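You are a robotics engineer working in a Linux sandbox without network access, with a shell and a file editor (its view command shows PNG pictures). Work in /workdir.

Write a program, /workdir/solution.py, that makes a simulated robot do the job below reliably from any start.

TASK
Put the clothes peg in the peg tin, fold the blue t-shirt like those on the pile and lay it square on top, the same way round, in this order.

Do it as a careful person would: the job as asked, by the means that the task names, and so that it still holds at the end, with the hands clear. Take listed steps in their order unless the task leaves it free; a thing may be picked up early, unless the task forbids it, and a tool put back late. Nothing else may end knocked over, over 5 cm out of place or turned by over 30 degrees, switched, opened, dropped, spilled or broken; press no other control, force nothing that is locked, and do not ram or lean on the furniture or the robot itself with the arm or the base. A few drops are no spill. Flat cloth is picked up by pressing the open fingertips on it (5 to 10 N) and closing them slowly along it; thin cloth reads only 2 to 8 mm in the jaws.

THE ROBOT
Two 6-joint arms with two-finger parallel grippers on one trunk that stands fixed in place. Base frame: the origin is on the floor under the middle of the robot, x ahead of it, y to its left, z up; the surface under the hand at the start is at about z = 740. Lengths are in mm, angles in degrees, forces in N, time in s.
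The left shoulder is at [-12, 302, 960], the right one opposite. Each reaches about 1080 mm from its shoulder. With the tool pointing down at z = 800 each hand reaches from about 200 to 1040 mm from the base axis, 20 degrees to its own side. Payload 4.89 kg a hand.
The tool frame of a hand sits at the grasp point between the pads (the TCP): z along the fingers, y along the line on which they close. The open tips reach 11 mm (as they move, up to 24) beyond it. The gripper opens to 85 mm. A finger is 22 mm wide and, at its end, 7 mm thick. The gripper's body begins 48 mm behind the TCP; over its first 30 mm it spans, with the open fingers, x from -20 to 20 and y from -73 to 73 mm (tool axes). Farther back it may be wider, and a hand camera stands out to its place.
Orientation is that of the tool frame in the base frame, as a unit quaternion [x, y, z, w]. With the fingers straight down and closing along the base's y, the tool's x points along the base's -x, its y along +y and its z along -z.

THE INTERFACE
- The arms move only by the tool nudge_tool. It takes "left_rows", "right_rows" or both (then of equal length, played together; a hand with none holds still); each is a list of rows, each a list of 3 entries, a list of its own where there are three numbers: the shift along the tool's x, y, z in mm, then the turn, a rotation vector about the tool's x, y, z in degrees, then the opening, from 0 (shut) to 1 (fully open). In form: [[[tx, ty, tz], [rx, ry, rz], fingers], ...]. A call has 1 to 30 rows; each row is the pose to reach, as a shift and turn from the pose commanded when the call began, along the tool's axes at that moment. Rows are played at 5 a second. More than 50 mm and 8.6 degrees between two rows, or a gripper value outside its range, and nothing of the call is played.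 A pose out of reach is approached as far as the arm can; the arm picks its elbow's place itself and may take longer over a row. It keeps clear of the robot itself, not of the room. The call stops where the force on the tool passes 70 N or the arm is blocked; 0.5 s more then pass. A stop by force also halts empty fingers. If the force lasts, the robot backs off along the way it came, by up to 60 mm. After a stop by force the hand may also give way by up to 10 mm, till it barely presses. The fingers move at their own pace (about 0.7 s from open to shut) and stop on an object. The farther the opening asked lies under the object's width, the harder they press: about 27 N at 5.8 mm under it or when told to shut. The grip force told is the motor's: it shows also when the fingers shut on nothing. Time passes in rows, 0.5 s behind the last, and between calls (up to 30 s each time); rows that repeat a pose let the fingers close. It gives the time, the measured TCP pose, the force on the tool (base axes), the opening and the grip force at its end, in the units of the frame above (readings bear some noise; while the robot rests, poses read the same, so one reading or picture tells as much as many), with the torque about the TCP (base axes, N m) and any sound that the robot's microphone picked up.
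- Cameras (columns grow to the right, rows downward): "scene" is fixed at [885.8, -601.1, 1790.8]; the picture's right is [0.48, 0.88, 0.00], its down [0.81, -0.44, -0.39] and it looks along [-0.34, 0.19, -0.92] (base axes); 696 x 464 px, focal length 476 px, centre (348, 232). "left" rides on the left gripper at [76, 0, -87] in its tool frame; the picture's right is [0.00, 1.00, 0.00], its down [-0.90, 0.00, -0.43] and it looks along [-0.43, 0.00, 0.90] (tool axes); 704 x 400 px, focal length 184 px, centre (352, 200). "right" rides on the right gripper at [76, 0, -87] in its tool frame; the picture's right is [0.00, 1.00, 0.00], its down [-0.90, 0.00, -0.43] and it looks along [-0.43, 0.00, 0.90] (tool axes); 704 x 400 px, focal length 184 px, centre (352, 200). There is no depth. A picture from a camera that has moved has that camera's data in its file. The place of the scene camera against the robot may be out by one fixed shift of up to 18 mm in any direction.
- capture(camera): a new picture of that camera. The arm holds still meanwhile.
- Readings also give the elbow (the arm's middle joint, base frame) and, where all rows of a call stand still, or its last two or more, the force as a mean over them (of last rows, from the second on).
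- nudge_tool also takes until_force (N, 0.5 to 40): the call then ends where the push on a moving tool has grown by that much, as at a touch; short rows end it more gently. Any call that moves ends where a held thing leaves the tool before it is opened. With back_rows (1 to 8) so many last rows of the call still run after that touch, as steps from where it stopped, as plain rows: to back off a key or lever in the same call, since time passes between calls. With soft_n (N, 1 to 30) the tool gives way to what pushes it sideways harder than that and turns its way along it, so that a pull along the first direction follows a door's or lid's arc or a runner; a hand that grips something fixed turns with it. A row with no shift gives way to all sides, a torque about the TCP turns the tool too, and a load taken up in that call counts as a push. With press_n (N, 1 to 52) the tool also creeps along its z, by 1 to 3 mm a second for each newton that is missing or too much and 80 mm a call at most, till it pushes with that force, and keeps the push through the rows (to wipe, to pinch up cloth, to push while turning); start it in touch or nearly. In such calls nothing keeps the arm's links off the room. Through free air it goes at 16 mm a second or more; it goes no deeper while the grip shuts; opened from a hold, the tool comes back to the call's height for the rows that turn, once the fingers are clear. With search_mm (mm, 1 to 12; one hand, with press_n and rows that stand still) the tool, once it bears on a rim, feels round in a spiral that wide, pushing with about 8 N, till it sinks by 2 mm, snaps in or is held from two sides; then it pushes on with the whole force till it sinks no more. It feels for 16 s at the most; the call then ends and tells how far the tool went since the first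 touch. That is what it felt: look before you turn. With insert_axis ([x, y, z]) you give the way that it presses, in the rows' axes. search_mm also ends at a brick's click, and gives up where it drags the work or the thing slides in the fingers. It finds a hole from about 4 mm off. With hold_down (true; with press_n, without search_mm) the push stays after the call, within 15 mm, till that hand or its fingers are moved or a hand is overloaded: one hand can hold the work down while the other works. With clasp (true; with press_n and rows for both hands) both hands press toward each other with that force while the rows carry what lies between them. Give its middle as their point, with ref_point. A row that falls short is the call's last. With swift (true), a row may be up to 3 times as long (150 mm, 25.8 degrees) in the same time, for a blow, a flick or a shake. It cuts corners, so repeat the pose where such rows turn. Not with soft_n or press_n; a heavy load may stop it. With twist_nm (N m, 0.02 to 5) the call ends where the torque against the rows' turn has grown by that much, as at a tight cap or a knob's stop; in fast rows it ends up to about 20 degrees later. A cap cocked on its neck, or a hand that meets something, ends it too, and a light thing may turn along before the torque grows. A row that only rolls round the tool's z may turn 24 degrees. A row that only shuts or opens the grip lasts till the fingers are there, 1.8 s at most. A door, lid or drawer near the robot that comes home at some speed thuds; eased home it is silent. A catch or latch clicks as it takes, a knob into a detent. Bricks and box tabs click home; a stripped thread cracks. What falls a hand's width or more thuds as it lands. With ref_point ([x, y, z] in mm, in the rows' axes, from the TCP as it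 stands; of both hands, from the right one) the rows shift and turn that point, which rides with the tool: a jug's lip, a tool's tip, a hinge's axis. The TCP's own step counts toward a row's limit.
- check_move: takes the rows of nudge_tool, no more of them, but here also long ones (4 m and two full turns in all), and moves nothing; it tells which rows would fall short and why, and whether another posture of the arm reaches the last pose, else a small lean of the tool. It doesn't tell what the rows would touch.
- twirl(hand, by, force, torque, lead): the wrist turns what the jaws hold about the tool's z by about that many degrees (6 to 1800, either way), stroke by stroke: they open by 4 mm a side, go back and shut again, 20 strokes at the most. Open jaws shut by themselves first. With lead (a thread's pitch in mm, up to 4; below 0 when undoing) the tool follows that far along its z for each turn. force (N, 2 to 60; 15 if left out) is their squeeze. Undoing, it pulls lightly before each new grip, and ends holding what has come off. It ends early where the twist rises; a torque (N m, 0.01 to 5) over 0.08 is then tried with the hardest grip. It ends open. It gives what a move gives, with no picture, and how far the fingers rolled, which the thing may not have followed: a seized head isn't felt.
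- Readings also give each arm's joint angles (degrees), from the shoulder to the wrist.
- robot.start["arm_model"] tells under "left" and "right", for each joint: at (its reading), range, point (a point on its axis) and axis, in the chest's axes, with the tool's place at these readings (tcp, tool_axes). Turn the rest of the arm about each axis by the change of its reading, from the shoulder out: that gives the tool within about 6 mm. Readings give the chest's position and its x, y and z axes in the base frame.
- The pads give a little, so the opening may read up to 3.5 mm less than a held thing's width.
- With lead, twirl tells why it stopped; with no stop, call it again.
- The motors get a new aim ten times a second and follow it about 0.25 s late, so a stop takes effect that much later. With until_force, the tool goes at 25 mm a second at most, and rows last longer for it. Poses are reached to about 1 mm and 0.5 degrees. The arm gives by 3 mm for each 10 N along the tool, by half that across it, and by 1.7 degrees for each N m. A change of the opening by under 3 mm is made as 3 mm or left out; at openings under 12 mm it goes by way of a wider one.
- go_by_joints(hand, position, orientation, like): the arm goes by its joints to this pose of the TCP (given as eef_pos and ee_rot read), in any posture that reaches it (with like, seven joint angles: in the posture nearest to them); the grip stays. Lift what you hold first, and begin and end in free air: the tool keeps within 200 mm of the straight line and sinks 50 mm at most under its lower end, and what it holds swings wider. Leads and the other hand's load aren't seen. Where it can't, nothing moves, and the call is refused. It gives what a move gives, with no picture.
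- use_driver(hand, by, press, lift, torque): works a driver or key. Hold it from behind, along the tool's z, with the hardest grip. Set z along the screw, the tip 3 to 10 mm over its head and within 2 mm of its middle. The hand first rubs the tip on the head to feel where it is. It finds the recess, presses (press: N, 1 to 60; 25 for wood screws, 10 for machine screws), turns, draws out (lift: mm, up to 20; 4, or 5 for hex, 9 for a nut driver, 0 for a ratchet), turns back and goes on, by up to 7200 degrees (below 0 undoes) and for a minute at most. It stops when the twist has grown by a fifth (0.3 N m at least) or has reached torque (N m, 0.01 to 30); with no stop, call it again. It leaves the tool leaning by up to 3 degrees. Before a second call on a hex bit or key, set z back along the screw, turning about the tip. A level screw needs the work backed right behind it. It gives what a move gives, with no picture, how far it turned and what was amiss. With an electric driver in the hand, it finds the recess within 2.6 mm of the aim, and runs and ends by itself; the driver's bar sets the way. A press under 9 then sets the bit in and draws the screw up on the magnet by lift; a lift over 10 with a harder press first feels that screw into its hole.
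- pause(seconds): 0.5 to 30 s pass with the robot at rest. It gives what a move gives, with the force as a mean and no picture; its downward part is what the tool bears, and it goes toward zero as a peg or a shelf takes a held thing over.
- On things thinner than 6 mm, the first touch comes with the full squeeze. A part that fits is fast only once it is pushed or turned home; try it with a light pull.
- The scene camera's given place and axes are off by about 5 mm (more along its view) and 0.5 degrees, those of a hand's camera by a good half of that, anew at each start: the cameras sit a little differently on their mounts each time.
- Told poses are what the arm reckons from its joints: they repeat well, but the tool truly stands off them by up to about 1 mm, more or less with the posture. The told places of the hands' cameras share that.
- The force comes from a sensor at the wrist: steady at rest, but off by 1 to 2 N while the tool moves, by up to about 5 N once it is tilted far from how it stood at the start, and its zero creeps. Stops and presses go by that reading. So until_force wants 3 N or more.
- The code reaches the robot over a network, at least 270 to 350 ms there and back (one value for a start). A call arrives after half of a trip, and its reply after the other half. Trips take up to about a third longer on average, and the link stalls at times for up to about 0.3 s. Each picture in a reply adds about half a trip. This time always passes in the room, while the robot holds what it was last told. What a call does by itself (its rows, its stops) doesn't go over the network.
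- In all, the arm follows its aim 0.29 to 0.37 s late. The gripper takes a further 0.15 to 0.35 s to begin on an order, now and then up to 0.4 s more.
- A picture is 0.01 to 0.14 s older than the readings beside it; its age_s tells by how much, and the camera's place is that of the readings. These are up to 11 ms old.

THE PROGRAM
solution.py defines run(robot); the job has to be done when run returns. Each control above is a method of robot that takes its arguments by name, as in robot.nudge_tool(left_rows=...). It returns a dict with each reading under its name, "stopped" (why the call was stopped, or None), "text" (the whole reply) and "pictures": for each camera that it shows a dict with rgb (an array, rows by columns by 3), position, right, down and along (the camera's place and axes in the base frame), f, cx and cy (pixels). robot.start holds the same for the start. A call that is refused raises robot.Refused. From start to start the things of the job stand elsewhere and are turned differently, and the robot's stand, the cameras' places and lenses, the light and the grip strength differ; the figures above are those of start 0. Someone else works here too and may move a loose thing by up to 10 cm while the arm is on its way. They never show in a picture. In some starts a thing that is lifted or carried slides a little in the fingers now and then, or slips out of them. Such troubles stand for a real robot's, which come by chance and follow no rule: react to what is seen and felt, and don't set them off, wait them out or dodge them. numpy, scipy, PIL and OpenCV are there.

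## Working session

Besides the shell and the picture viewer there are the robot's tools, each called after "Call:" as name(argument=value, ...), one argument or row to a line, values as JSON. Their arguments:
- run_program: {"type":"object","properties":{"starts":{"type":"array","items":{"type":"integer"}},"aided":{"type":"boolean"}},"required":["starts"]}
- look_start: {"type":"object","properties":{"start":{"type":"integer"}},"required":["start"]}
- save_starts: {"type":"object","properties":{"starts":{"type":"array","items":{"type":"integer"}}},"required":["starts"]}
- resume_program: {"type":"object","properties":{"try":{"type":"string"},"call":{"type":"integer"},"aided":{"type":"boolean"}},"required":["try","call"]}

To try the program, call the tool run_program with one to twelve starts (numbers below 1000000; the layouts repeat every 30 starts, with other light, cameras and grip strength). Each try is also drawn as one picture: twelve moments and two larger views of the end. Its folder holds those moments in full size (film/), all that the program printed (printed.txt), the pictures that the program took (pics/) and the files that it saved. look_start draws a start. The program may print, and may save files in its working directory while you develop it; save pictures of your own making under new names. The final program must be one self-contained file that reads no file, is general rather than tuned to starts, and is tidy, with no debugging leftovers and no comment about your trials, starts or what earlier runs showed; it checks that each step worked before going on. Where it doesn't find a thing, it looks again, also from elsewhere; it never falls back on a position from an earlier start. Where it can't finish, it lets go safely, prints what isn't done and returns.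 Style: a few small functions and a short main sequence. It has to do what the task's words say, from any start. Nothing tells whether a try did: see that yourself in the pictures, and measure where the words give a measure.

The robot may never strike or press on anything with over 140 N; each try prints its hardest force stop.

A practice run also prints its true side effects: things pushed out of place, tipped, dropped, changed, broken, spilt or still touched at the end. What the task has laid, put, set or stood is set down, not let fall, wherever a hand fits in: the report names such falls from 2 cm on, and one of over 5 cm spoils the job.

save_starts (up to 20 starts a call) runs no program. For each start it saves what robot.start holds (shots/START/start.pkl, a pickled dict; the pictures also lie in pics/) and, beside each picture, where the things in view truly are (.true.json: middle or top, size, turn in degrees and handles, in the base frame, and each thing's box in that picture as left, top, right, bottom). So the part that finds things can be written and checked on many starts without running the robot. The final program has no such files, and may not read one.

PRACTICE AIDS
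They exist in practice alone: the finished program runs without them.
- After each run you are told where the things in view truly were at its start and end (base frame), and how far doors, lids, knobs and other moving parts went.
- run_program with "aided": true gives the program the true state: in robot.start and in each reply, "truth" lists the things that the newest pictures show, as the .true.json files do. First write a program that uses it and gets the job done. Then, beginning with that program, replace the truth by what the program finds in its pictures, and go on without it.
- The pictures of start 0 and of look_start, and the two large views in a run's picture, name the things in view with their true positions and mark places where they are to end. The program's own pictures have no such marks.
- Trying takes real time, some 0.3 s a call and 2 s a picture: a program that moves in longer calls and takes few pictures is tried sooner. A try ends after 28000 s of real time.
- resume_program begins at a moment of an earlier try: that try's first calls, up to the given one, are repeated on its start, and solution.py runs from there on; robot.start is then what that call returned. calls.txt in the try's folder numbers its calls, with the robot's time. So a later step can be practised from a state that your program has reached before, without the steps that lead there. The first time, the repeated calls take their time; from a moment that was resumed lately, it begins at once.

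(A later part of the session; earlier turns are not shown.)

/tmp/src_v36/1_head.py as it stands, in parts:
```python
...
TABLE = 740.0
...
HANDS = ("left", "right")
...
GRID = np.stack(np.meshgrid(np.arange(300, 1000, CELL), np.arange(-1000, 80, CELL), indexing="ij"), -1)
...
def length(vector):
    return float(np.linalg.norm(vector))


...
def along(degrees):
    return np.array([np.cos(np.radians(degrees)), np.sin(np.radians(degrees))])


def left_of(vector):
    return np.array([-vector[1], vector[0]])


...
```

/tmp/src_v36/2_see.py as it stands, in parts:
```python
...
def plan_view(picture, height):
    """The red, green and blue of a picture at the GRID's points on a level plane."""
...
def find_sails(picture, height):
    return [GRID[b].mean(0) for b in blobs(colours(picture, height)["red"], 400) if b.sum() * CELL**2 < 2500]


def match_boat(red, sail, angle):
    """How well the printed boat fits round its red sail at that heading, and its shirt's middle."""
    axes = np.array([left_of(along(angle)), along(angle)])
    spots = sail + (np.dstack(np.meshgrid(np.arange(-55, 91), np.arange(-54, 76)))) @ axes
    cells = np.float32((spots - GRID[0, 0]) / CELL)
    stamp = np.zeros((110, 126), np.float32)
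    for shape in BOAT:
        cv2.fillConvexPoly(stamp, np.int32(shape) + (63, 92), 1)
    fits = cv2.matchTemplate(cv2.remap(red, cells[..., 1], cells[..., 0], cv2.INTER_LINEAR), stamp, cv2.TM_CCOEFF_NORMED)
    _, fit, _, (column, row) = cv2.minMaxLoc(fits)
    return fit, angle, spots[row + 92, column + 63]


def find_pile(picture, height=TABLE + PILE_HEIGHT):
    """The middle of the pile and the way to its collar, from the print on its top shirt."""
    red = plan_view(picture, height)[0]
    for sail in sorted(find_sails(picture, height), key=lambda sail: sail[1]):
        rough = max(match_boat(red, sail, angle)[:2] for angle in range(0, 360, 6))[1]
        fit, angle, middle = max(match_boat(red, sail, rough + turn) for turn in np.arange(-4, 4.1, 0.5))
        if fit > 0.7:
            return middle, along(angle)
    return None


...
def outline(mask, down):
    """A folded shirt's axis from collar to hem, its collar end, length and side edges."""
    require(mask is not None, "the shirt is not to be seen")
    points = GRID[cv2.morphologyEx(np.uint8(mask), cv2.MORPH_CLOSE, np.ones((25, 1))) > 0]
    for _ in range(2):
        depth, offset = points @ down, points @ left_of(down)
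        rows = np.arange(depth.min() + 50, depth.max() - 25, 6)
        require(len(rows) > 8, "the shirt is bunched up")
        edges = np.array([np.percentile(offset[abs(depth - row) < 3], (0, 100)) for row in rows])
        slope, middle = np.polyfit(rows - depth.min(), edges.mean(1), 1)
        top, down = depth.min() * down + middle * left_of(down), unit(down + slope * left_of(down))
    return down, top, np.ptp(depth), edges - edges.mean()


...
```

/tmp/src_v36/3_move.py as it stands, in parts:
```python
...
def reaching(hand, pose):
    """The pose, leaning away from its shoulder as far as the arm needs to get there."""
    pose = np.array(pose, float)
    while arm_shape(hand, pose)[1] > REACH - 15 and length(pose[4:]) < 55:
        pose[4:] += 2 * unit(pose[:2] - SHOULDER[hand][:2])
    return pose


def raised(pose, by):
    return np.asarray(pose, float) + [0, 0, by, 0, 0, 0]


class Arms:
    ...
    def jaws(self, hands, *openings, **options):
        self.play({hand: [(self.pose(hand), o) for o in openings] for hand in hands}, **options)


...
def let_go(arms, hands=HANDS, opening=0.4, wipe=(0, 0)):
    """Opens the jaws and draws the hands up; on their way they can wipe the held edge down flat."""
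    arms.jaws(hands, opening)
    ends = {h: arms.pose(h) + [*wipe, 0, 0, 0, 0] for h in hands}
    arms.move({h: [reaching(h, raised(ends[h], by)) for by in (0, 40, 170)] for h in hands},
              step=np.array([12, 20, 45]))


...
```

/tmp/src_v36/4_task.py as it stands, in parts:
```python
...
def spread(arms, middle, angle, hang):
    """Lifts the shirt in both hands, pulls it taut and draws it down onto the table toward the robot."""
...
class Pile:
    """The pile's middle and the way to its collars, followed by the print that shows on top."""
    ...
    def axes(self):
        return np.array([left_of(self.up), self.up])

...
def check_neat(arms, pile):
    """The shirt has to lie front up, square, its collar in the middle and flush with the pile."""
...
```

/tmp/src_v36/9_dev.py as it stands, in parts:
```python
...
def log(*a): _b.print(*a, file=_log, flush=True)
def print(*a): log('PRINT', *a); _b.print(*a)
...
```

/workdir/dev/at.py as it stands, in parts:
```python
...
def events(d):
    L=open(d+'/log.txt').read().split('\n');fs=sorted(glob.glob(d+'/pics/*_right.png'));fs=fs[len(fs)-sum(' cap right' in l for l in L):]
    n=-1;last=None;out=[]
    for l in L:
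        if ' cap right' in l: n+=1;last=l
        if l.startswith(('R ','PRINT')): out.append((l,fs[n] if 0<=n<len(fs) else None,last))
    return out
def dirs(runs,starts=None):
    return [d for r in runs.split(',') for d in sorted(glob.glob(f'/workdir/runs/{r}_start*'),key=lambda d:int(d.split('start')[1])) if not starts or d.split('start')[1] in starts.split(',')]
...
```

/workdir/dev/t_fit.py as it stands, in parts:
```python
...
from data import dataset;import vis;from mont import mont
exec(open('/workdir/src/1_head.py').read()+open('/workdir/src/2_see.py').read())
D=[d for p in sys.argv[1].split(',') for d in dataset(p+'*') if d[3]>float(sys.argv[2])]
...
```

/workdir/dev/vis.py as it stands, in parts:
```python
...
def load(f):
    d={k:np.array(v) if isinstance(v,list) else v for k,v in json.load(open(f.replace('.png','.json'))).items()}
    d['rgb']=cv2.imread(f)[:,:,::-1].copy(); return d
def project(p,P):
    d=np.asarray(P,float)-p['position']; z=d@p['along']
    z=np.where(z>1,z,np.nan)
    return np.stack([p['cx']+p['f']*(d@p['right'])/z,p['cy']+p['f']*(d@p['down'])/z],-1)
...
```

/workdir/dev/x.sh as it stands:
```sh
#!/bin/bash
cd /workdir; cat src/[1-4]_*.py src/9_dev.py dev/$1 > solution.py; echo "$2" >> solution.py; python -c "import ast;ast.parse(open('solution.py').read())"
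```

View /tmp/a.png

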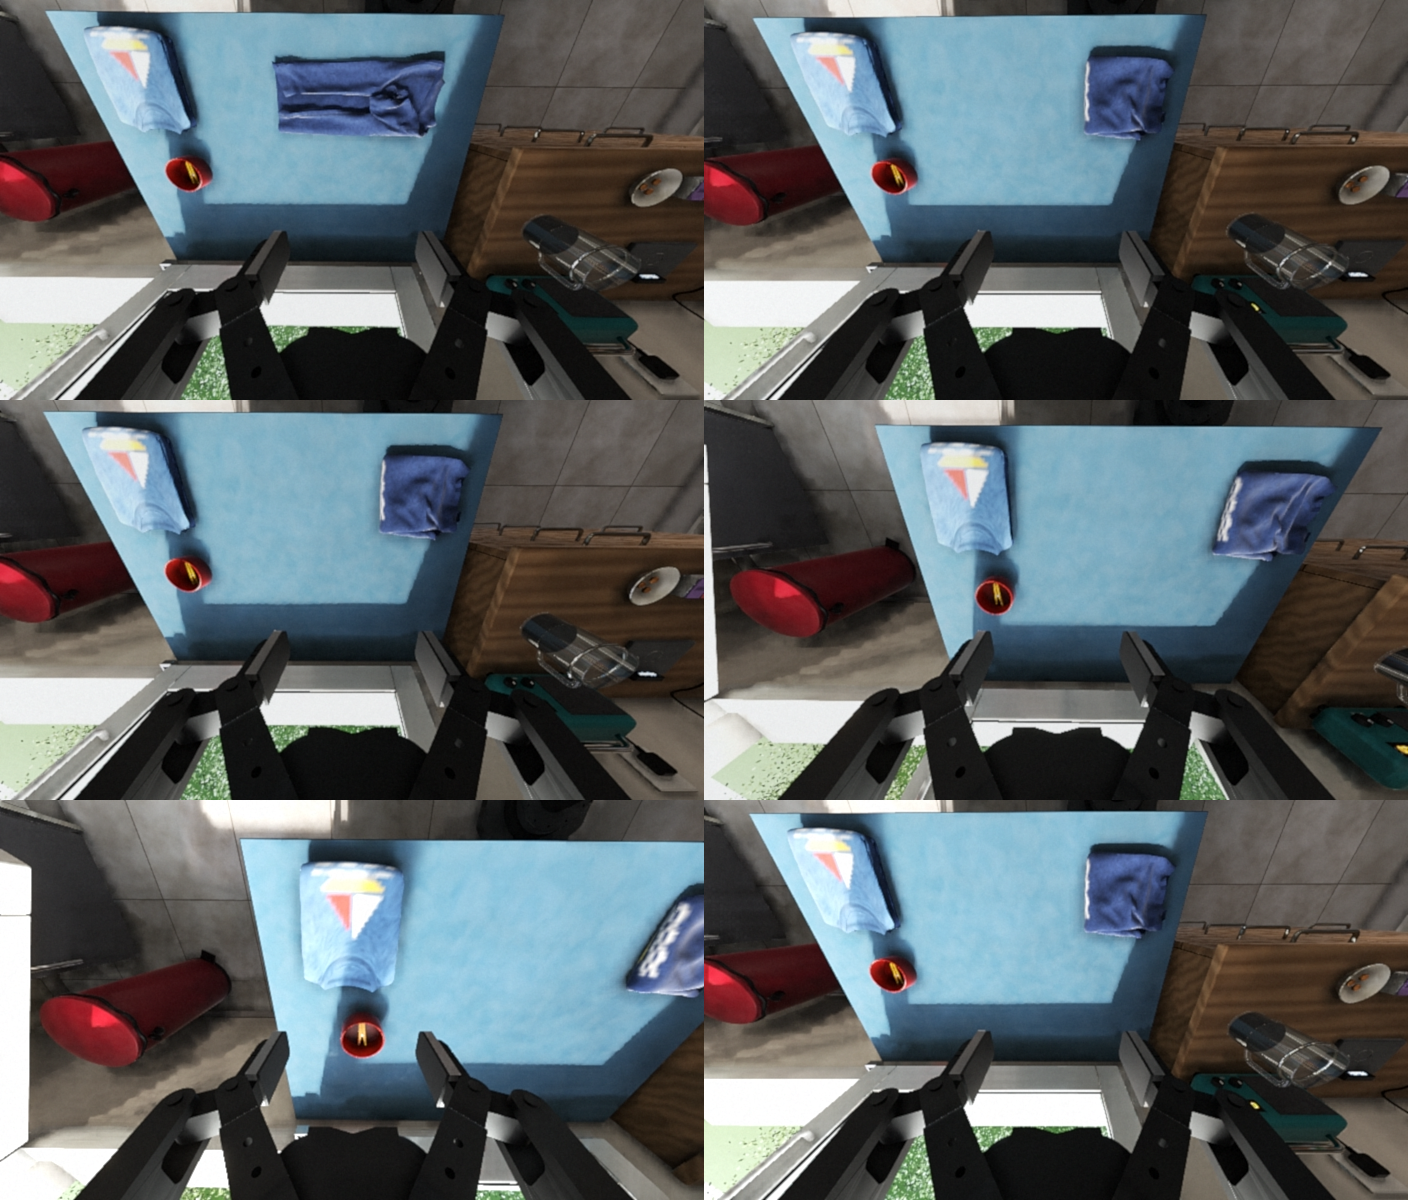

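```bash
cd /workdir; ls shots | sort -n | tr '\n' ' '; cat dev/t_find.py; cat dev/pv.py; nproc
```

```text
0 1 2 3 4 5 6 7 8 9 10 11 12 13 14 15 16 17 18 19 20 21 22 23 24 25 26 27 28 29 import sys,json,glob;sys.path.insert(0,'/workdir/dev')
import vis
exec(''.join(open(f).read() for f in sorted(glob.glob('/workdir/src/[1-4]_*.py'))))
def truth(s):
    T={}
    for c in['scene','left','right']:
        for t in json.load(open(f'/workdir/shots/{s%30}/pics/000_{c}.true.json'))['things']:
            if t['name']!='folded t-shirt' or t['centre'][2]>760 or t['name'] not in T: T[t['name']]=t
    return T
if __name__=='__main__':
  for s in range(30):
    T=truth(s);o=[s]
    for c in('left','right'):
        p=vis.load(f'/workdir/shots/{s}/pics/000_{c}.png')
        try:
            o+=[c[0],[(np.round(m-T['clothes peg']['centre'][:2]).tolist(),round(wrap(a-T['clothes peg']['yaw'],180))) for m,a in find_pegs(p)]]
            if c=='right':
                r=find_pile(p);t=T.get('folded t-shirt')
                if r and t: u=along(t['yaw']+90);d=r[0]-t['centre'][:2];o+=['pile',round(FIT,2),round(d@u),round(d@left_of(u)),round(heading(r[1])-t['yaw']-90,1)]
        except (Setback,KeyError) as e: o+=[e]
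    print(*o)
  for f in sorted(glob.glob('/workdir/runs/008*/pics/*_right.png')):
    p=vis.load(f)
    if p['position'][2]<1250: continue
    s=int(f.split('start')[1].split('/')[0])
    if s==globals().get('last'): continue
    last=s;T=truth(s)
    r=find_pile(p);t=T.get('folded t-shirt');o=[s,f[-13:],p['position'].round()]
    if r and t: u=along(t['yaw']+90);d=r[0]-t['centre'][:2];o+=['pile',round(FIT,2),round(d@u),round(d@left_of(u)),round(heading(r[1])-t['yaw']-90,1)]
    tn=find_tin(p);print(*o,'tin',None if tn is None else np.round(tn-T.get('peg tin',{'centre':[0,0]})['centre'][:2]),find_pegs(p))
"""pv.py file:z:cx:cy ... : enlarged top views about a point"""
import sys;sys.path.insert(0,'/workdir/dev')
from vis import *;from mont import mont
def pv(f,z,cx,cy,half=160,res=0.6):
    p=load(f);xs=np.arange(cx+half,cx-half,-res);ys=np.arange(cy+half,cy-half,-res)
    G=np.stack(np.broadcast_arrays(xs[:,None],ys[None,:],z),-1)
    uv=np.nan_to_num(project(p,G),nan=-9).astype(np.float32)-0.5
    im=cv2.remap(np.ascontiguousarray(p['rgb']),uv[...,0],uv[...,1],cv2.INTER_CUBIC)
    im=np.clip(255*(im/255.)**0.75,0,255).astype(np.uint8)
    for x in range(300,1000,50):
        r=int((cx+half-x)/res)
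        if 0<=r<len(xs): im[r,::6]=255;cv2.putText(im,str(x),(0,r),0,0.4,(255,255,0))
    for y in range(-1000,100,50):
        c=int((cy+half-y)/res)
        if 0<=c<len(ys): im[::6,c]=255;cv2.putText(im,str(y),(c,len(xs)-4),0,0.4,(255,255,0))
    return im[:,:,::-1].copy()
if __name__=='__main__':
    A=[a.split(':') for a in sys.argv[1:]]
    cv2.imwrite('/tmp/a.png',mont([pv(a[0],*map(float,a[1:])) for a in A],min(3,len(A))))
2
```

Call:
save_starts(
  starts=[1000,1001,1002,1003,1004,1005,1006,1007,1008,1009,1010,1011,1012,1013,1014,1015,1016,1017,1018,1019],
)

```text
shots/1000: start.pkl, pics/000_scene.true.json, pics/000_right.true.json, pics/000_left.true.json
shots/1001: start.pkl, pics/000_scene.true.json, pics/000_right.true.json, pics/000_left.true.json
shots/1002: start.pkl, pics/000_scene.true.json, pics/000_right.true.json, pics/000_left.true.json
shots/1003: start.pkl, pics/000_scene.true.json, pics/000_right.true.json, pics/000_left.true.json
shots/1004: start.pkl, pics/000_scene.true.json, pics/000_right.true.json, pics/000_left.true.json
shots/1005: start.pkl, pics/000_scene.true.json, pics/000_right.true.json, pics/000_left.true.json
shots/1006: start.pkl, pics/000_scene.true.json, pics/000_right.true.json, pics/000_left.true.json
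shots/1007: start.pkl, pics/000_scene.true.json, pics/000_right.true.json, pics/000_left.true.json
shots/1008: start.pkl, pics/000_scene.true.json, pics/000_right.true.json, pics/000_left.true.json
shots/1009: start.pkl, pics/000_scene.true.json, pics/000_right.true.json, pics/000_left.true.json
shots/1010: start.pkl, pics/000_scene.true.json, pics/000_right.true.json, pics/000_left.true.json
shots/1011: start.pkl, pics/000_scene.true.json, pics/000_right.true.json, pics/000_left.true.json
shots/1012: start.pkl, pics/000_scene.true.json, pics/000_right.true.json, pics/000_left.true.json
shots/1013: start.pkl, pics/000_scene.true.json, pics/000_right.true.json, pics/000_left.true.json
shots/1014: start.pkl, pics/000_scene.true.json, pics/000_right.true.json, pics/000_left.true.json
shots/1015: start.pkl, pics/000_scene.true.json, pics/000_right.true.json, pics/000_left.true.json
shots/1016: start.pkl, pics/000_scene.true.json, pics/000_right.true.json, pics/000_left.true.json
shots/1017: start.pkl, pics/000_scene.true.json, pics/000_right.true.json, pics/000_left.true.json
shots/1018: start.pkl, pics/000_scene.true.json, pics/000_right.true.json, pics/000_left.true.json
shots/1019: start.pkl, pics/000_scene.true.json, pics/000_right.true.json, pics/000_left.true.json
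```

Call:
save_starts(
  starts=[1020,1021,1022,1023,1024,1025,1026,1027,1028,1029,1030,1031,1032,1033,1034,1035,1036,1037,1038,1039],
)

```text
shots/1020: start.pkl, pics/000_scene.true.json, pics/000_right.true.json, pics/000_left.true.json
shots/1021: start.pkl, pics/000_scene.true.json, pics/000_right.true.json, pics/000_left.true.json
shots/1022: start.pkl, pics/000_scene.true.json, pics/000_right.true.json, pics/000_left.true.json
shots/1023: start.pkl, pics/000_scene.true.json, pics/000_right.true.json, pics/000_left.true.json
shots/1024: start.pkl, pics/000_scene.true.json, pics/000_right.true.json, pics/000_left.true.json
shots/1025: start.pkl, pics/000_scene.true.json, pics/000_right.true.json, pics/000_left.true.json
shots/1026: start.pkl, pics/000_scene.true.json, pics/000_right.true.json, pics/000_left.true.json
shots/1027: start.pkl, pics/000_scene.true.json, pics/000_right.true.json, pics/000_left.true.json
shots/1028: start.pkl, pics/000_scene.true.json, pics/000_right.true.json, pics/000_left.true.json
shots/1029: start.pkl, pics/000_scene.true.json, pics/000_right.true.json, pics/000_left.true.json
shots/1030: start.pkl, pics/000_scene.true.json, pics/000_right.true.json, pics/000_left.true.json
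shots/1031: start.pkl, pics/000_scene.true.json, pics/000_right.true.json, pics/000_left.true.json
shots/1032: start.pkl, pics/000_scene.true.json, pics/000_right.true.json, pics/000_left.true.json
shots/1033: start.pkl, pics/000_scene.true.json, pics/000_right.true.json, pics/000_left.true.json
shots/1034: start.pkl, pics/000_scene.true.json, pics/000_right.true.json, pics/000_left.true.json
shots/1035: start.pkl, pics/000_scene.true.json, pics/000_right.true.json, pics/000_left.true.json
shots/1036: start.pkl, pics/000_scene.true.json, pics/000_right.true.json, pics/000_left.true.json
shots/1037: start.pkl, pics/000_scene.true.json, pics/000_right.true.json, pics/000_left.true.json
shots/1038: start.pkl, pics/000_scene.true.json, pics/000_right.true.json, pics/000_left.true.json
shots/1039: start.pkl, pics/000_scene.true.json, pics/000_right.true.json, pics/000_left.true.json
```

Call:
save_starts(
  starts=[1040,1041,1042,1043,1044,1045,1046,1047,1048,1049,1050,1051,1052,1053,1054,1055,1056,1057,1058,1059],
)

```text
shots/1040: start.pkl, pics/000_scene.true.json, pics/000_right.true.json, pics/000_left.true.json
shots/1041: start.pkl, pics/000_scene.true.json, pics/000_right.true.json, pics/000_left.true.json
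shots/1042: start.pkl, pics/000_scene.true.json, pics/000_right.true.json, pics/000_left.true.json
shots/1043: start.pkl, pics/000_scene.true.json, pics/000_right.true.json, pics/000_left.true.json
shots/1044: start.pkl, pics/000_scene.true.json, pics/000_right.true.json, pics/000_left.true.json
shots/1045: start.pkl, pics/000_scene.true.json, pics/000_right.true.json, pics/000_left.true.json
shots/1046: start.pkl, pics/000_scene.true.json, pics/000_right.true.json, pics/000_left.true.json
shots/1047: start.pkl, pics/000_scene.true.json, pics/000_right.true.json, pics/000_left.true.json
shots/1048: start.pkl, pics/000_scene.true.json, pics/000_right.true.json, pics/000_left.true.json
shots/1049: start.pkl, pics/000_scene.true.json, pics/000_right.true.json, pics/000_left.true.json
shots/1050: start.pkl, pics/000_scene.true.json, pics/000_right.true.json, pics/000_left.true.json
shots/1051: start.pkl, pics/000_scene.true.json, pics/000_right.true.json, pics/000_left.true.json
shots/1052: start.pkl, pics/000_scene.true.json, pics/000_right.true.json, pics/000_left.true.json
shots/1053: start.pkl, pics/000_scene.true.json, pics/000_right.true.json, pics/000_left.true.json
shots/1054: start.pkl, pics/000_scene.true.json, pics/000_right.true.json, pics/000_left.true.json
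shots/1055: start.pkl, pics/000_scene.true.json, pics/000_right.true.json, pics/000_left.true.json
shots/1056: start.pkl, pics/000_scene.true.json, pics/000_right.true.json, pics/000_left.true.json
shots/1057: start.pkl, pics/000_scene.true.json, pics/000_right.true.json, pics/000_left.true.json
shots/1058: start.pkl, pics/000_scene.true.json, pics/000_right.true.json, pics/000_left.true.json
shots/1059: start.pkl, pics/000_scene.true.json, pics/000_right.true.json, pics/000_left.true.json
```

Call:
save_starts(
  starts=[1060,1061,1062,1063,1064,1065,1066,1067,1068,1069,1070,1071,1072,1073,1074,1075,1076,1077,1078,1079],
)

```text
shots/1060: start.pkl, pics/000_scene.true.json, pics/000_right.true.json, pics/000_left.true.json
shots/1061: start.pkl, pics/000_scene.true.json, pics/000_right.true.json, pics/000_left.true.json
shots/1062: start.pkl, pics/000_scene.true.json, pics/000_right.true.json, pics/000_left.true.json
shots/1063: start.pkl, pics/000_scene.true.json, pics/000_right.true.json, pics/000_left.true.json
shots/1064: start.pkl, pics/000_scene.true.json, pics/000_right.true.json, pics/000_left.true.json
shots/1065: start.pkl, pics/000_scene.true.json, pics/000_right.true.json, pics/000_left.true.json
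shots/1066: start.pkl, pics/000_scene.true.json, pics/000_right.true.json, pics/000_left.true.json
shots/1067: start.pkl, pics/000_scene.true.json, pics/000_right.true.json, pics/000_left.true.json
shots/1068: start.pkl, pics/000_scene.true.json, pics/000_right.true.json, pics/000_left.true.json
shots/1069: start.pkl, pics/000_scene.true.json, pics/000_right.true.json, pics/000_left.true.json
shots/1070: start.pkl, pics/000_scene.true.json, pics/000_right.true.json, pics/000_left.true.json
shots/1071: start.pkl, pics/000_scene.true.json, pics/000_right.true.json, pics/000_left.true.json
shots/1072: start.pkl, pics/000_scene.true.json, pics/000_right.true.json, pics/000_left.true.json
shots/1073: start.pkl, pics/000_scene.true.json, pics/000_right.true.json, pics/000_left.true.json
shots/1074: start.pkl, pics/000_scene.true.json, pics/000_right.true.json, pics/000_left.true.json
shots/1075: start.pkl, pics/000_scene.true.json, pics/000_right.true.json, pics/000_left.true.json
shots/1076: start.pkl, pics/000_scene.true.json, pics/000_right.true.json, pics/000_left.true.json
shots/1077: start.pkl, pics/000_scene.true.json, pics/000_right.true.json, pics/000_left.true.json
shots/1078: start.pkl, pics/000_scene.true.json, pics/000_right.true.json, pics/000_left.true.json
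shots/1079: start.pkl, pics/000_scene.true.json, pics/000_right.true.json, pics/000_left.true.json
```

```bash
cd /workdir; python - <<'E'
import cv2,glob,numpy as np
ims=[]
for s in range(1000,1080):
    im=cv2.resize(cv2.imread(f'/workdir/shots/{s}/pics/000_right.png')[:228,150:704],(222,92),interpolation=cv2.INTER_AREA);cv2.putText(im,str(s),(0,10),0,0.4,(0,255,255));ims.append(im)
cv2.imwrite('/tmp/a.png',np.vstack([np.hstack(ims[i:i+8]) for i in range(0,80,8)]))
E
```

```text
(no output)
```

View /tmp/a.png

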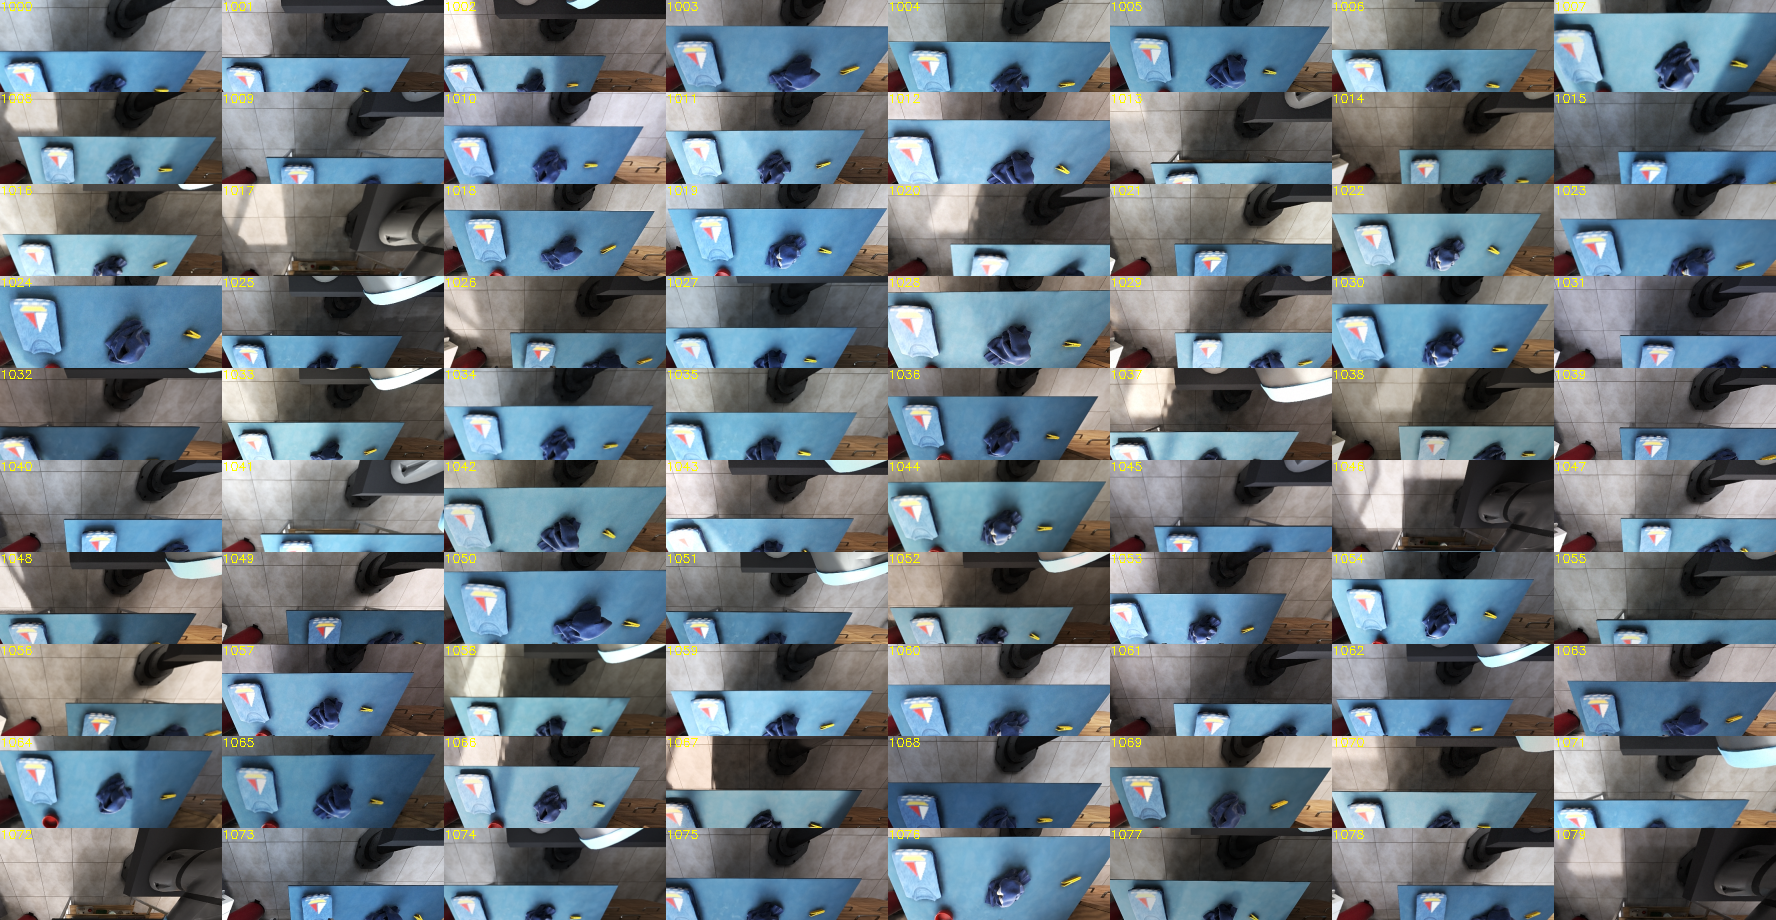

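```bash
cd /workdir; cat > dev/t_pile.py <<'E'
import sys,json,glob,re;sys.path.insert(0,'/workdir/dev')
import vis
exec(''.join(open(f).read() for f in sorted(glob.glob('/workdir/src/[1-4]_*.py'))))
cases=[]
for d in sorted(glob.glob('/workdir/shots/*')):
    T=[t for t in json.load(open(d+'/pics/000_right.true.json'))['things'] if t['name']=='folded t-shirt' and t['centre'][2]>760]
    if not T: continue
    p=vis.load(d+'/pics/000_right.png');c=T[0]['centre']
    uv=vis.project(p,np.array([[c[0]+25,c[1]-60,782.],[c[0]-100,c[1]-60,782.]]))
    if uv[:,1].max()<226 and uv.min()>2: cases.append((d+'/pics/000_right.png',c[0],c[1],T[0]['yaw']))
n0=len(cases)
for d in sorted(glob.glob('/workdir/runs/0[23][2468]_start*')):
    if not glob.glob(d+'/log.txt'): continue
    L=open(d+'/log.txt').read().split('\n');fs=sorted(glob.glob(d+'/pics/*_right.png'));fs=fs[len(fs)-sum(' cap right' in l for l in L):];n=-1;k=0
    for i,l in enumerate(L):
        if 'lay_on' in l: break
        if ' cap right' in l:
            n+=1;m=re.findall(r'\((-?\d+), (-?\d+), (-?\d+)\)',l)
            if 'measure' in L[i-1] and len(m)==2: cases.append((fs[n],*map(float,m[0])))
print(n0,len(cases))
def channel(p,mode):
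    r,g,b=plan_view(p,782)
    return r if mode==0 else np.minimum((r+4)/(b+4),1.0).astype(np.float32) if mode==1 else np.minimum((r+4)/(np.maximum(b,g)+4),.95).astype(np.float32)
for mode in (0,1,2):
    out=[]
    for f,x,y,yaw in cases:
        p=vis.load(f);ch=channel(p,mode);u=along(yaw+90);sail=np.array([x,y])-17*left_of(u)-45*u
        fit,a,m=max(match_boat(ch,sail,yaw+90+t) for t in np.arange(-5,5.1,0.5));d=m-(x,y)
        out.append((fit,d@u,d@left_of(u),a-yaw-90))
    out=np.array(out)
    for o in (out[:n0],out[n0:]): print(mode,'fit',np.sort(o[:,0])[:6].round(2),np.median(o[:,0]).round(2),'mean',o[:,1:].mean(0).round(1),'sd',o[:,1:].std(0).round(1),'max',abs(o[:,1:]-o[:,1:].mean(0)).max(0).round(1))
res=[]
for f,x,y,yaw in cases:
    p=vis.load(f);r,g,b=plan_view(p,782);u=along(yaw+90);sail=np.array([x,y])-17*left_of(u)-48*u
    near=np.linalg.norm(GRID-sail,axis=2)<25
    k=int(500/4);res.append((np.sort(((r-4)/g)[near])[-k],np.sort((r/b)[near])[-k],f[9:],any(length(s-sail)<25 for s in find_sails(p,782))))
for x in sorted(res)[:12]: print(x)
print(sum(not x[3] for x in res))
E
time python dev/t_pile.py
```

```text
65 130
0 fit [0.77 0.78 0.79 0.8  0.81 0.82] 0.85 mean [-1.5  4.7  1. ] sd [3.3 4.5 0.8] max [10.1 10.7  2. ]
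0 fit [0.69 0.75 0.8  0.82 0.83 0.83] 0.86 mean [-0.2  1.1  0.5] sd [2.6 2.2 0.6] max [7.2 6.6 2.5]
1 fit [0.78 0.79 0.79 0.8  0.81 0.81] 0.83 mean [-0.3  4.3  1.3] sd [3.5 4.7 0.8] max [ 9.8 10.3  2.3]
1 fit [0.72 0.75 0.8  0.8  0.81 0.81] 0.83 mean [1.3 0.7 0.7] sd [2.3 2.1 0.6] max [5.5 5.7 1.3]
2 fit [0.76 0.77 0.78 0.78 0.79 0.79] 0.82 mean [0.9 4.  1. ] sd [3.5 4.6 0.8] max [ 9.8 10.6  2.5]
2 fit [0.68 0.7  0.79 0.8  0.8  0.8 ] 0.82 mean [2.4 0.2 0.4] sd [2.3 2.1 0.6] max [5.7 6.2 1.6]
(np.float32(1.3837234), np.float32(1.4792808), 'shots/1016/pics/000_right.png', True)
(np.float32(1.3859639), np.float32(1.3515382), 'runs/028_start27/pics/112_right.png', True)
(np.float32(1.3915428), np.float32(1.3269213), 'shots/1027/pics/000_right.png', True)
(np.float32(1.4122412), np.float32(1.5513182), 'runs/028_start30/pics/143_right.png', True)
(np.float32(1.4328265), np.float32(1.5109903), 'runs/036_start44/pics/176_right.png', True)
(np.float32(1.435579), np.float32(1.4887371), 'shots/1011/pics/000_right.png', True)
(np.float32(1.4406577), np.float32(1.5856242), 'shots/1038/pics/000_right.png', True)
(np.float32(1.4512776), np.float32(1.5351162), 'shots/13/pics/000_right.png', True)
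(np.float32(1.4554309), np.float32(1.4832424), 'shots/1029/pics/000_right.png', True)
(np.float32(1.4717995), np.float32(1.4562327), 'shots/1059/pics/000_right.png', True)
(np.float32(1.4813832), np.float32(1.5995561), 'shots/1058/pics/000_right.png', True)
(np.float32(1.4882894), np.float32(1.5989208), 'shots/4/pics/000_right.png', True)
0/workdir/dev/t_pile.py:36: RuntimeWarning: divide by zero encountered in divide
  k=int(500/4);res.append((np.sort(((r-4)/g)[near])[-k],np.sort((r/b)[near])[-k],f[9:],any(length(s-sail)<25 for s in find_sails(p,782))))
/workdir/dev/t_pile.py:36: RuntimeWarning: invalid value encountered in divide
  k=int(500/4);res.append((np.sort(((r-4)/g)[near])[-k],np.sort((r/b)[near])[-k],f[9:],any(length(s-sail)<25 for s in find_sails(p,782))))

real	0m25.729s
user	0m22.836s
sys	0m1.812s
```

```bash
cd /workdir; python - <<'E'
p='src/2_see.py';s=open(p).read()
def rep(a,b):
    global s
    assert s.count(a)==1,a
    s=s.replace(a,b)
rep("def match_boat(red, sail, angle):","def match_boat(ink, sail, angle):")
rep("cv2.remap(red, cells","cv2.remap(ink, cells")
rep("    red = plan_view(picture, height)[0]\n","    red, _, blue = plan_view(picture, height)\n    ink = np.minimum((red + 4) / (blue + 4), 1)\n")
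rep("match_boat(red, sail, angle)[:2]","match_boat(ink, sail, angle)[:2]")
rep("match_boat(red, sail, rough","match_boat(ink, sail, rough")
rep("if fit > 0.7:","if fit > 0.62:")
rep("depth.max() - 25, 6)","depth.max() - 42, 6)")
open(p,'w').write(s)
p='src/3_move.py';s=open(p).read()
rep("""    arms.move({h: [reaching(h, raised(ends[h], by)) for by in (0, 40, 170)] for h in hands},
              step=np.array([12, 20, 45]))""","""    arms.move({h: [reaching(h, raised(ends[h], by * (ends[h][2] < TABLE + 300))) for by in (0, 40, 170)]
               for h in hands}, step=np.array([12, 20, 45]))""")
open(p,'w').write(s)
E
cat > dev/t_neat.py <<'E'
import sys,glob,re;sys.path.insert(0,'/workdir/dev')
from at import events,dirs
import vis
exec(''.join(open(f).read() for f in sorted(glob.glob('/workdir/src/[1-4]_*.py'))).replace("        if fit > 0.62:","        global FIT;FIT=fit\n        if fit > 0.62:"))
def report(*a): print(*[np.round(x).astype(int).tolist() for x in a[1:]],end=' ')
class A:
    def move(s,*a,**k): pass
    def look(s): return s.p
for d in dirs(sys.argv[1]):
    for l,f,cap in events(d):
        if l.startswith('R laid'):
            m=re.findall(r'\((-?\d+), (-?\d+), (-?\d+)\)',cap)
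            if not m: continue
            a=A();a.p=vis.load(f);pl=Pile(a);pl.middle=np.array(m[0][:2],float);pl.up=along(float(m[0][2])+90)
            print(d[14:],f[-13:-10],end=' ')
            try: check_neat(a,pl);print('ok',end=' ')
            except Setback as e: print('NO',end=' ')
            q=np.array(eval(cap[cap.rindex('[['):]))[:,:2];q=(q-pl.middle)@pl.axes().T
            print(round(FIT,2),'true',np.round([q[:,0].max()-94.5,-q[:,0].min()-94.5,q[:,1].max()-114,-q[:,1].min()-114]).astype(int).tolist(),cap.split()[-13])
E
python dev/t_neat.py 036
```

```text
036_start37 127 [8, -9, -8, 8] [185, 183, 179, 175, 173, 165] 3 1 11 2 [-6, 8] ok 0.83 true [8, -19, -19, -2] 821.0
036_start37 136 [8, -9, -8, 8] [185, 184, 180, 175, 173, 165] 3 2 12 3 [-6, 8] ok 0.83 true [8, -15, -18, -2] 822.0
036_start38 191 [4, -10, -16, 13] [182, 180, 176, 172, 168, 166] 2 1 -7 4 [8, -5] ok 0.82 true [4, -19, -28, 2] 818.0
036_start38 200 [3, -10, -16, 13] [178, 176, 174, 172, 168, 166] 2 1 -9 5 [9, -7] ok 0.82 true [4, -18, -28, 1] 818.0
036_start39 143 [10, -17, -25, 10] [178, 178, 174, 172, 172, 172] 3 0 18 2 [-6, 0] NO 0.81 true [-2, -8, -44, 7] 829.0
036_start39 319 [3, -9, -10, 8] [182, 180, 170, 170, 168, 170] 3 -1 12 0 [-8, 10] ok 0.81 true [-6, 0, -23, -2] 824.0
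036_start39 327 [2, -8, -11, 9] [182, 178, 172, 170, 170, 170] 4 -1 14 0 [-9, 11] ok 0.81 true [-6, 0, -22, -2] 824.0
036_start40 168 [3, 3, -10, -6] [192, 184, 178, 174, 170, 168] 3 -2 4 2 [-9, -1] ok 0.82 true [7, -1, -27, -5] 819.0
036_start40 177 [1, 3, -10, -4] [190, 184, 178, 172, 170, 166] 3 -2 2 2 [-10, -2] ok 0.82 true [3, 0, -24, -4] 819.0
036_start41 158 [-1, -12, -2, 5] [170, 172, 168, 166, 162, 160] 3 4 8 6 [-7, 13] ok 0.83 true [3, -16, -6, -6] 822.0
036_start41 167 [-2, -13, 1, 3] [168, 170, 168, 164, 162, 160] 1 3 9 6 [-8, 14] ok 0.83 true [-6, -16, -6, -7] 822.0
036_start42 127 [4, -2, -14, 4] [187, 183, 179, 175, 171, 169] 2 0 10 4 [-13, 7] ok 0.82 true [-2, -11, -24, -3] 819.0
036_start43 143 [-1, -2, -6, 5] [183, 181, 179, 176, 170, 169] 2 0 4 3 [-7, 11] ok 0.81 true [-5, -7, -24, -3] 826.0
036_start43 152 [-3, -2, -1, 5] [182, 182, 178, 176, 174, 172] 2 1 4 3 [-8, 11] ok 0.81 true [-6, -4, 2, -3] 825.0
036_start45 130 [2, 0, -27, 10] [176, 176, 174, 169, 164, 163] 2 -9 22 -15 [-11, -24] NO 0.77 true [-3, -15, -34, 5] 821.0
036_start45 231 [9, -7, -16, 13] [191, 183, 177, 173, 171, 169] 4 -4 15 -5 [-5, 2] ok 0.79 true [2, -5, -35, 0] 820.0
036_start45 240 [10, -8, -17, 14] [188, 182, 178, 172, 170, 168] 3 -3 15 -4 [-5, 1] ok 0.79 true [2, -5, -36, 0] 820.0
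036_start46 153 [18, -8, -6, 4] [197, 195, 191, 187, 181, 175] 3 4 5 6 [2, 11] ok 0.8 true [8, -12, -27, -4] 820.0
036_start46 162 [16, -9, -3, 3] [194, 192, 190, 186, 182, 174] 3 3 4 6 [3, 11] ok 0.81 true [7, -10, -27, -4] 820.0
036_start47 139 [8, 3, -12, 7] [191, 189, 185, 181, 175, 171] 2 4 16 5 [-16, 12] ok 0.82 true [2, 0, -27, -1] 823.0
036_start47 148 [5, 2, -14, 7] [187, 189, 185, 179, 173, 169] 2 4 15 4 [-15, 13] ok 0.81 true [8, 0, -27, -2] 822.0
036_start48 182 [4, -16, -25, 19] [174, 172, 170, 168, 166, 166] 2 -1 1 3 [2, -5] NO 0.82 true [-5, -17, -34, 0] 822.0
036_start48 191 [1, -11, -28, 14] [178, 172, 170, 164, 164, 164] 2 -1 5 2 [-2, -6] NO 0.82 true [-4, -10, -37, 2] 821.0
```

```bash
cd /workdir; for f in runs/028_start{28,30}/log.txt runs/036_start{43,44,48}/log.txt; do grep -B2 "carry<spread.*left the tool" $f | cut -c1-150; echo; done; for f in runs/0{28,36}*/log.txt; do grep -A2 -m2 "pinch<shake_out l" $f | grep -E "^#" | sed -n '2p;4p' | awk '{for(i=1;i<=NF;i++) if ($i ~ /^g[0-9]/) printf "%s ", $i; if (NR==2) printf " %s %s %s", $7,$19, $NF; }'; echo; done
```

```text
#49 [700 t=139] pinch<shake_out l [523, -31, 765, 82, 0, 0] F[1, -1, 6] g6.7/4 r [465, -401, 764, 82, 0, 0] F[-1, 0, 6] g6.7/2 gap226/66 
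#50 [733 t=142] carry<spread l [623, -80, 1145, 91, 0, 1] F[0, 0, 0] g6.3/3 r [622, -442, 1147, 90, 0, 0] F[0, 1, 0] g4.4/22 gap211/201 
#51 [760 t=145] carry<spread l [620, -31, 1148, 91, 0, 0] F[0, 0, 0] g0.0/15 r [621, -491, 1149, 90, 0, 0] F[0, 1, -1] g4.4/22 gap299/163 stopped in r

#48 [383 t=117] pinch<shake_out l [522, -24, 766, -81, 0, 0] F[1, 0, 6] g8.0/6 r [578, -368, 764, -81, 0, 0] F[1, 1, 7] g3.8/34 gap200/49 
#49 [413 t=120] carry<spread l [622, -92, 1145, -90, 0, 0] F[0, 0, -1] g7.7/5 r [620, -430, 1148, -90, 0, 0] F[0, 1, 0] g3.8/34 gap188/182 
#50 [450 t=124] carry<spread l [620, -15, 1149, -90, 0, 0] F[0, 0, 0] g0.0/16 r [620, -506, 1148, -90, 0, 0] F[0, 0, 0] g3.8/34 gap342/152 stopped in 

#34 [592 t=86] pinch<shake_out l [516, -23, 766, -76, 0, 0] F[1, -1, 6] g7.6/5 r [597, -336, 769, -76, 0, 0] F[2, 1, 7] g6.5/10 gap174/52 
#35 [635 t=90] carry<spread l [621, -105, 1145, -90, 1, -1] F[0, 0, 0] g7.2/4 r [620, -416, 1148, -90, 0, 0] F[0, 1, 0] g6.5/9 gap164/190 
#36 [675 t=93] carry<spread l [620, -44, 1148, -90, 1, -1] F[0, 0, -1] g0.0/15 r [620, -476, 1149, -90, 0, 0] F[0, 0, 0] g6.1/9 gap283/161 stopped in 

#32 [623 t=85] pinch<shake_out l [503, -2, 764, 82, 0, 0] F[1, -1, 7] g5.9/5 r [467, -284, 767, 82, 0, 0] F[-1, 0, 6] g6.8/7 gap135/55 
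#33 [650 t=89] carry<spread l [621, -124, 1146, 90, 3, -3] F[1, 1, 0] g5.6/4 r [619, -396, 1148, 90, 0, 0] F[0, 1, -1] g5.9/6 gap128/239 
#34 [675 t=92] carry<spread l [622, -73, 1148, 90, 2, -2] F[0, 0, 0] g0.0/23 r [619, -447, 1149, 90, 0, 0] F[0, 1, -1] g5.9/4 gap227/196 stopped in ro

#51 [645 t=112] pinch<shake_out l [484, 19, 768, 88, 0, 0] F[1, 0, 8] g8.5/8 r [474, -316, 767, 88, 0, 0] F[1, 0, 6] g4.4/28 gap186/48 
#52 [679 t=115] carry<spread l [618, -100, 1146, 90, 0, 1] F[0, 0, -1] g6.7/4 r [619, -423, 1147, 90, 0, 0] F[0, 0, 0] g4.4/28 gap173/220 
#53 [710 t=118] carry<spread l [619, -41, 1148, 90, 0, 0] F[0, 0, 0] g0.0/18 r [621, -479, 1148, 90, 0, 0] F[0, 0, 0] g4.4/27 gap281/172 stopped in ro

g3.2/20 g7.2/4 g3.2/20 g4.4/43  -85, 1147, the
g7.1/17 g6.0/7 g7.1/16 g4.3/20  -66, 1148, c
g5.7/4 g6.0/6 g3.6/37 g5.7/4  -19, 1150, c
g6.3/18 g5.5/14 g5.9/17 g4.8/22  -49, 1149, the
g8.0/33 g5.2/6 g7.7/33 g4.9/5  -80, 1147, c
g8.0/6 g3.8/34 g0.0/16 g3.8/34  -15, 1148, the
g2.7/25 g7.1/14 g2.7/25 g6.8/14  -27, 1149, the
g8.1/20 g4.8/38 g8.1/19 g4.8/37  -62, 1148, the
g8.4/21 g4.8/14 g7.9/20 g4.3/13  -64, 1148, c
g3.2/14 g6.8/5 g3.2/13 g4.4/37  -18, 1149, c
g6.8/13 g4.0/33 g6.5/11 g4.0/32  -34, 1148, c
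g4.0/10 g6.3/9 g4.0/9 g5.9/8  -50, 1148, the
g3.9/39 g2.8/40 g3.9/39 g2.8/39  -20, 1148, c
g6.5/18 g7.1/7 g5.9/18 g6.8/7  -38, 1148, the
g3.6/7 g5.6/5 g3.6/7 g5.6/4  1, 1149, c
g8.1/32 g6.4/8 g7.1/30 g6.4/8  -67, 1148, c
g6.2/21 g8.2/18 g5.9/20 g7.4/17  -52, 1149, the
g4.5/45 g7.3/6 g4.5/45 g6.6/5  -54, 1148, c
g7.6/5 g6.5/10 g0.0/15 g6.1/9  -44, 1149, the
g5.9/5 g6.8/7 g0.0/23 g5.9/4  -73, 1149, the
g3.6/13 g6.0/10 g3.6/12 g6.0/10  -16, 1148, the
g3.2/41 g4.7/41 g3.2/41 g4.7/41  -1, 1149, c
g4.9/40 g5.3/7 g4.9/40 g5.3/6  -19, 1148, c
g8.5/8 g4.4/28 g0.0/18 g4.4/27  -41, 1148, the
```

```bash
cd /workdir; cat runs/0{28,36}*/log.txt | grep -E "pinch<" | awk '{w=$4; n=0; for(i=1;i<=NF;i++) if ($i ~ /^g[0-9]/) {split(substr($i,2),a,"/"); if (a[1]<12) {t[w]++; if (a[2]<10) k[w]++}}} END {for (w in t) print w, t[w], k[w]+0}'; cat > dev/x2.py <<'E'

def entry(arms):
    show = lambda: _b.print([(arms.state[h + '_finger_gap'], round(arms.state[h + '_gripper_force'])) for h in HANDS])
    show()
    arms.jaws(HANDS, 0, 0, 0); show()
    arms.jaws(HANDS, 0.14, 0, 0, press_n=7); show()
    arms.jaws(HANDS, 0.14, 0, 0, press_n=7); show()
    spread(arms, (430, -260), 90, hang=340)
    _b.print(open('log.txt').read())
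E
dev/x.sh x2.py ""
```

```text
pinch<spread_out 144 78
pinch<shake_out 177 54
pinch<fold_in_half 52 7
pinch<fold_second_side 52 22
pinch<fold_first_side 58 15
pinch<lay_on_pile 50 0
pinch<clear_pile 9 1
```

Call:
resume_program(
  try="036_start44",
  call=32,
  aided=true,
)

```text
start 44: the program ran to its end; ended at 117 s after 8 calls; force stops 0; side effects: none; picture: runs/041_start44/film.png
truly, at the start (base frame, mm): clothes peg middle [551.0, -54.0, 748.0], turned -80.0 degrees; peg tin middle [712.0, -771.0, 765.0], turned -96.0 degrees; blue t-shirt middle [558.0, -393.0, 774.0], its own corners (two of the hem, then the upper outer ends) [[551.0, -437.0, 741.0], [531.0, -386.0, 742.0], [548.0, -278.0, 741.0], [616.0, -433.0, 741.0]], the middle of its top edge [559.0, -364.0, 796.0], 18% lying open; coffee jug middle [827.0, 200.0, 975.0], turned 0.0 degrees; folded t-shirt middle [487.0, -800.0, 771.0], turned -93.0 degrees; folded t-shirt middle [489.0, -802.0, 750.0], turned -94.0 degrees; radio tuning knob middle [949.0, 141.0, 956.0], turned to 0.0 degrees (shut 0.0, open 270.0)
truly, at the end (base frame, mm): clothes peg middle [713.0, -771.0, 752.0], turned 2.0 degrees; peg tin middle [712.0, -771.0, 765.0], turned -96.0 degrees; blue t-shirt middle [495.0, -234.0, 753.0], its own corners (two of the hem, then the upper outer ends) [[501.0, -358.0, 771.0], [447.0, -412.0, 752.0], [718.0, -259.0, 745.0], [436.0, -174.0, 773.0]], the middle of its top edge [556.0, -134.0, 757.0], 48% lying open; folded t-shirt middle [487.0, -800.0, 771.0], turned -93.0 degrees; folded t-shirt middle [489.0, -802.0, 750.0], turned -94.0 degrees
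truly, parts that move: radio tuning knob turns from 0 (shut) to 270 (open) degrees: 0 at the start, 0 to 0 on the way, 0 at the end
[(5.9, 5), (6.8, 7)]
[(5.9, 5), (6.8, 7)]
[(4.7, 8), (5.9, 12)]
[(3.7, 29), (5.9, 11)]
#1 [10 t=87] entry<run l [503, -2, 764, 82, 0, 0] F[0, -1, 7] g5.9/5 r [466, -284, 767, 82, 0, 0] F[-1, 0, 6] g6.8/7 gap135/55 
#2 [46 t=94] entry<run l [504, -2, 764, 82, 0, 0] F[2, 0, 7] g4.7/8 r [466, -284, 767, 82, 0, 0] F[-1, 0, 6] g5.9/12 gap135/55 
#3 [84 t=100] entry<run l [503, -2, 764, 82, 0, 0] F[0, 1, 8] g3.7/29 r [466, -283, 767, 82, 0, 0] F[-1, 0, 8] g5.9/11 gap134/55 
#4 [101 t=104] carry<spread l [621, -124, 1147, 89, 2, -3] F[0, 0, 0] g3.7/28 r [620, -398, 1147, 90, 0, 0] F[0, 1, 0] g5.9/12 gap129/239 
#5 [112 t=106] carry<spread l [621, -88, 1147, 89, 2, -2] F[1, -2, 0] g3.7/29 r [619, -432, 1148, 90, 0, 0] F[0, 2, 0] g5.6/13 gap198/209 stopped in row 6 (right hand): the force on the tool changed by as much as was asked; the 
#6 [149 t=112] carry<spread l [428, -96, 773, 90, 0, 0] F[1, 0, 0] g3.7/29 r [429, -426, 775, 90, 0, 0] F[0, 1, 0] g4.7/29 gap180/131 
#7 [157 t=114] let_go<spread l [428, -96, 773, 90, 0, 0] F[0, 1, 0] g33.5/0 r [429, -425, 774, 90, 0, 0] F[0, 0, 0] g34.1/0 gap180/131 
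#8 [164 t=117] let_go<spread l [429, -96, 944, 90, 0, 0] F[0, 0, 0] g33.5/0 r [428, -425, 944, 90, 0, 0] F[0, 0, 0] g34.1/0 gap179/195
```

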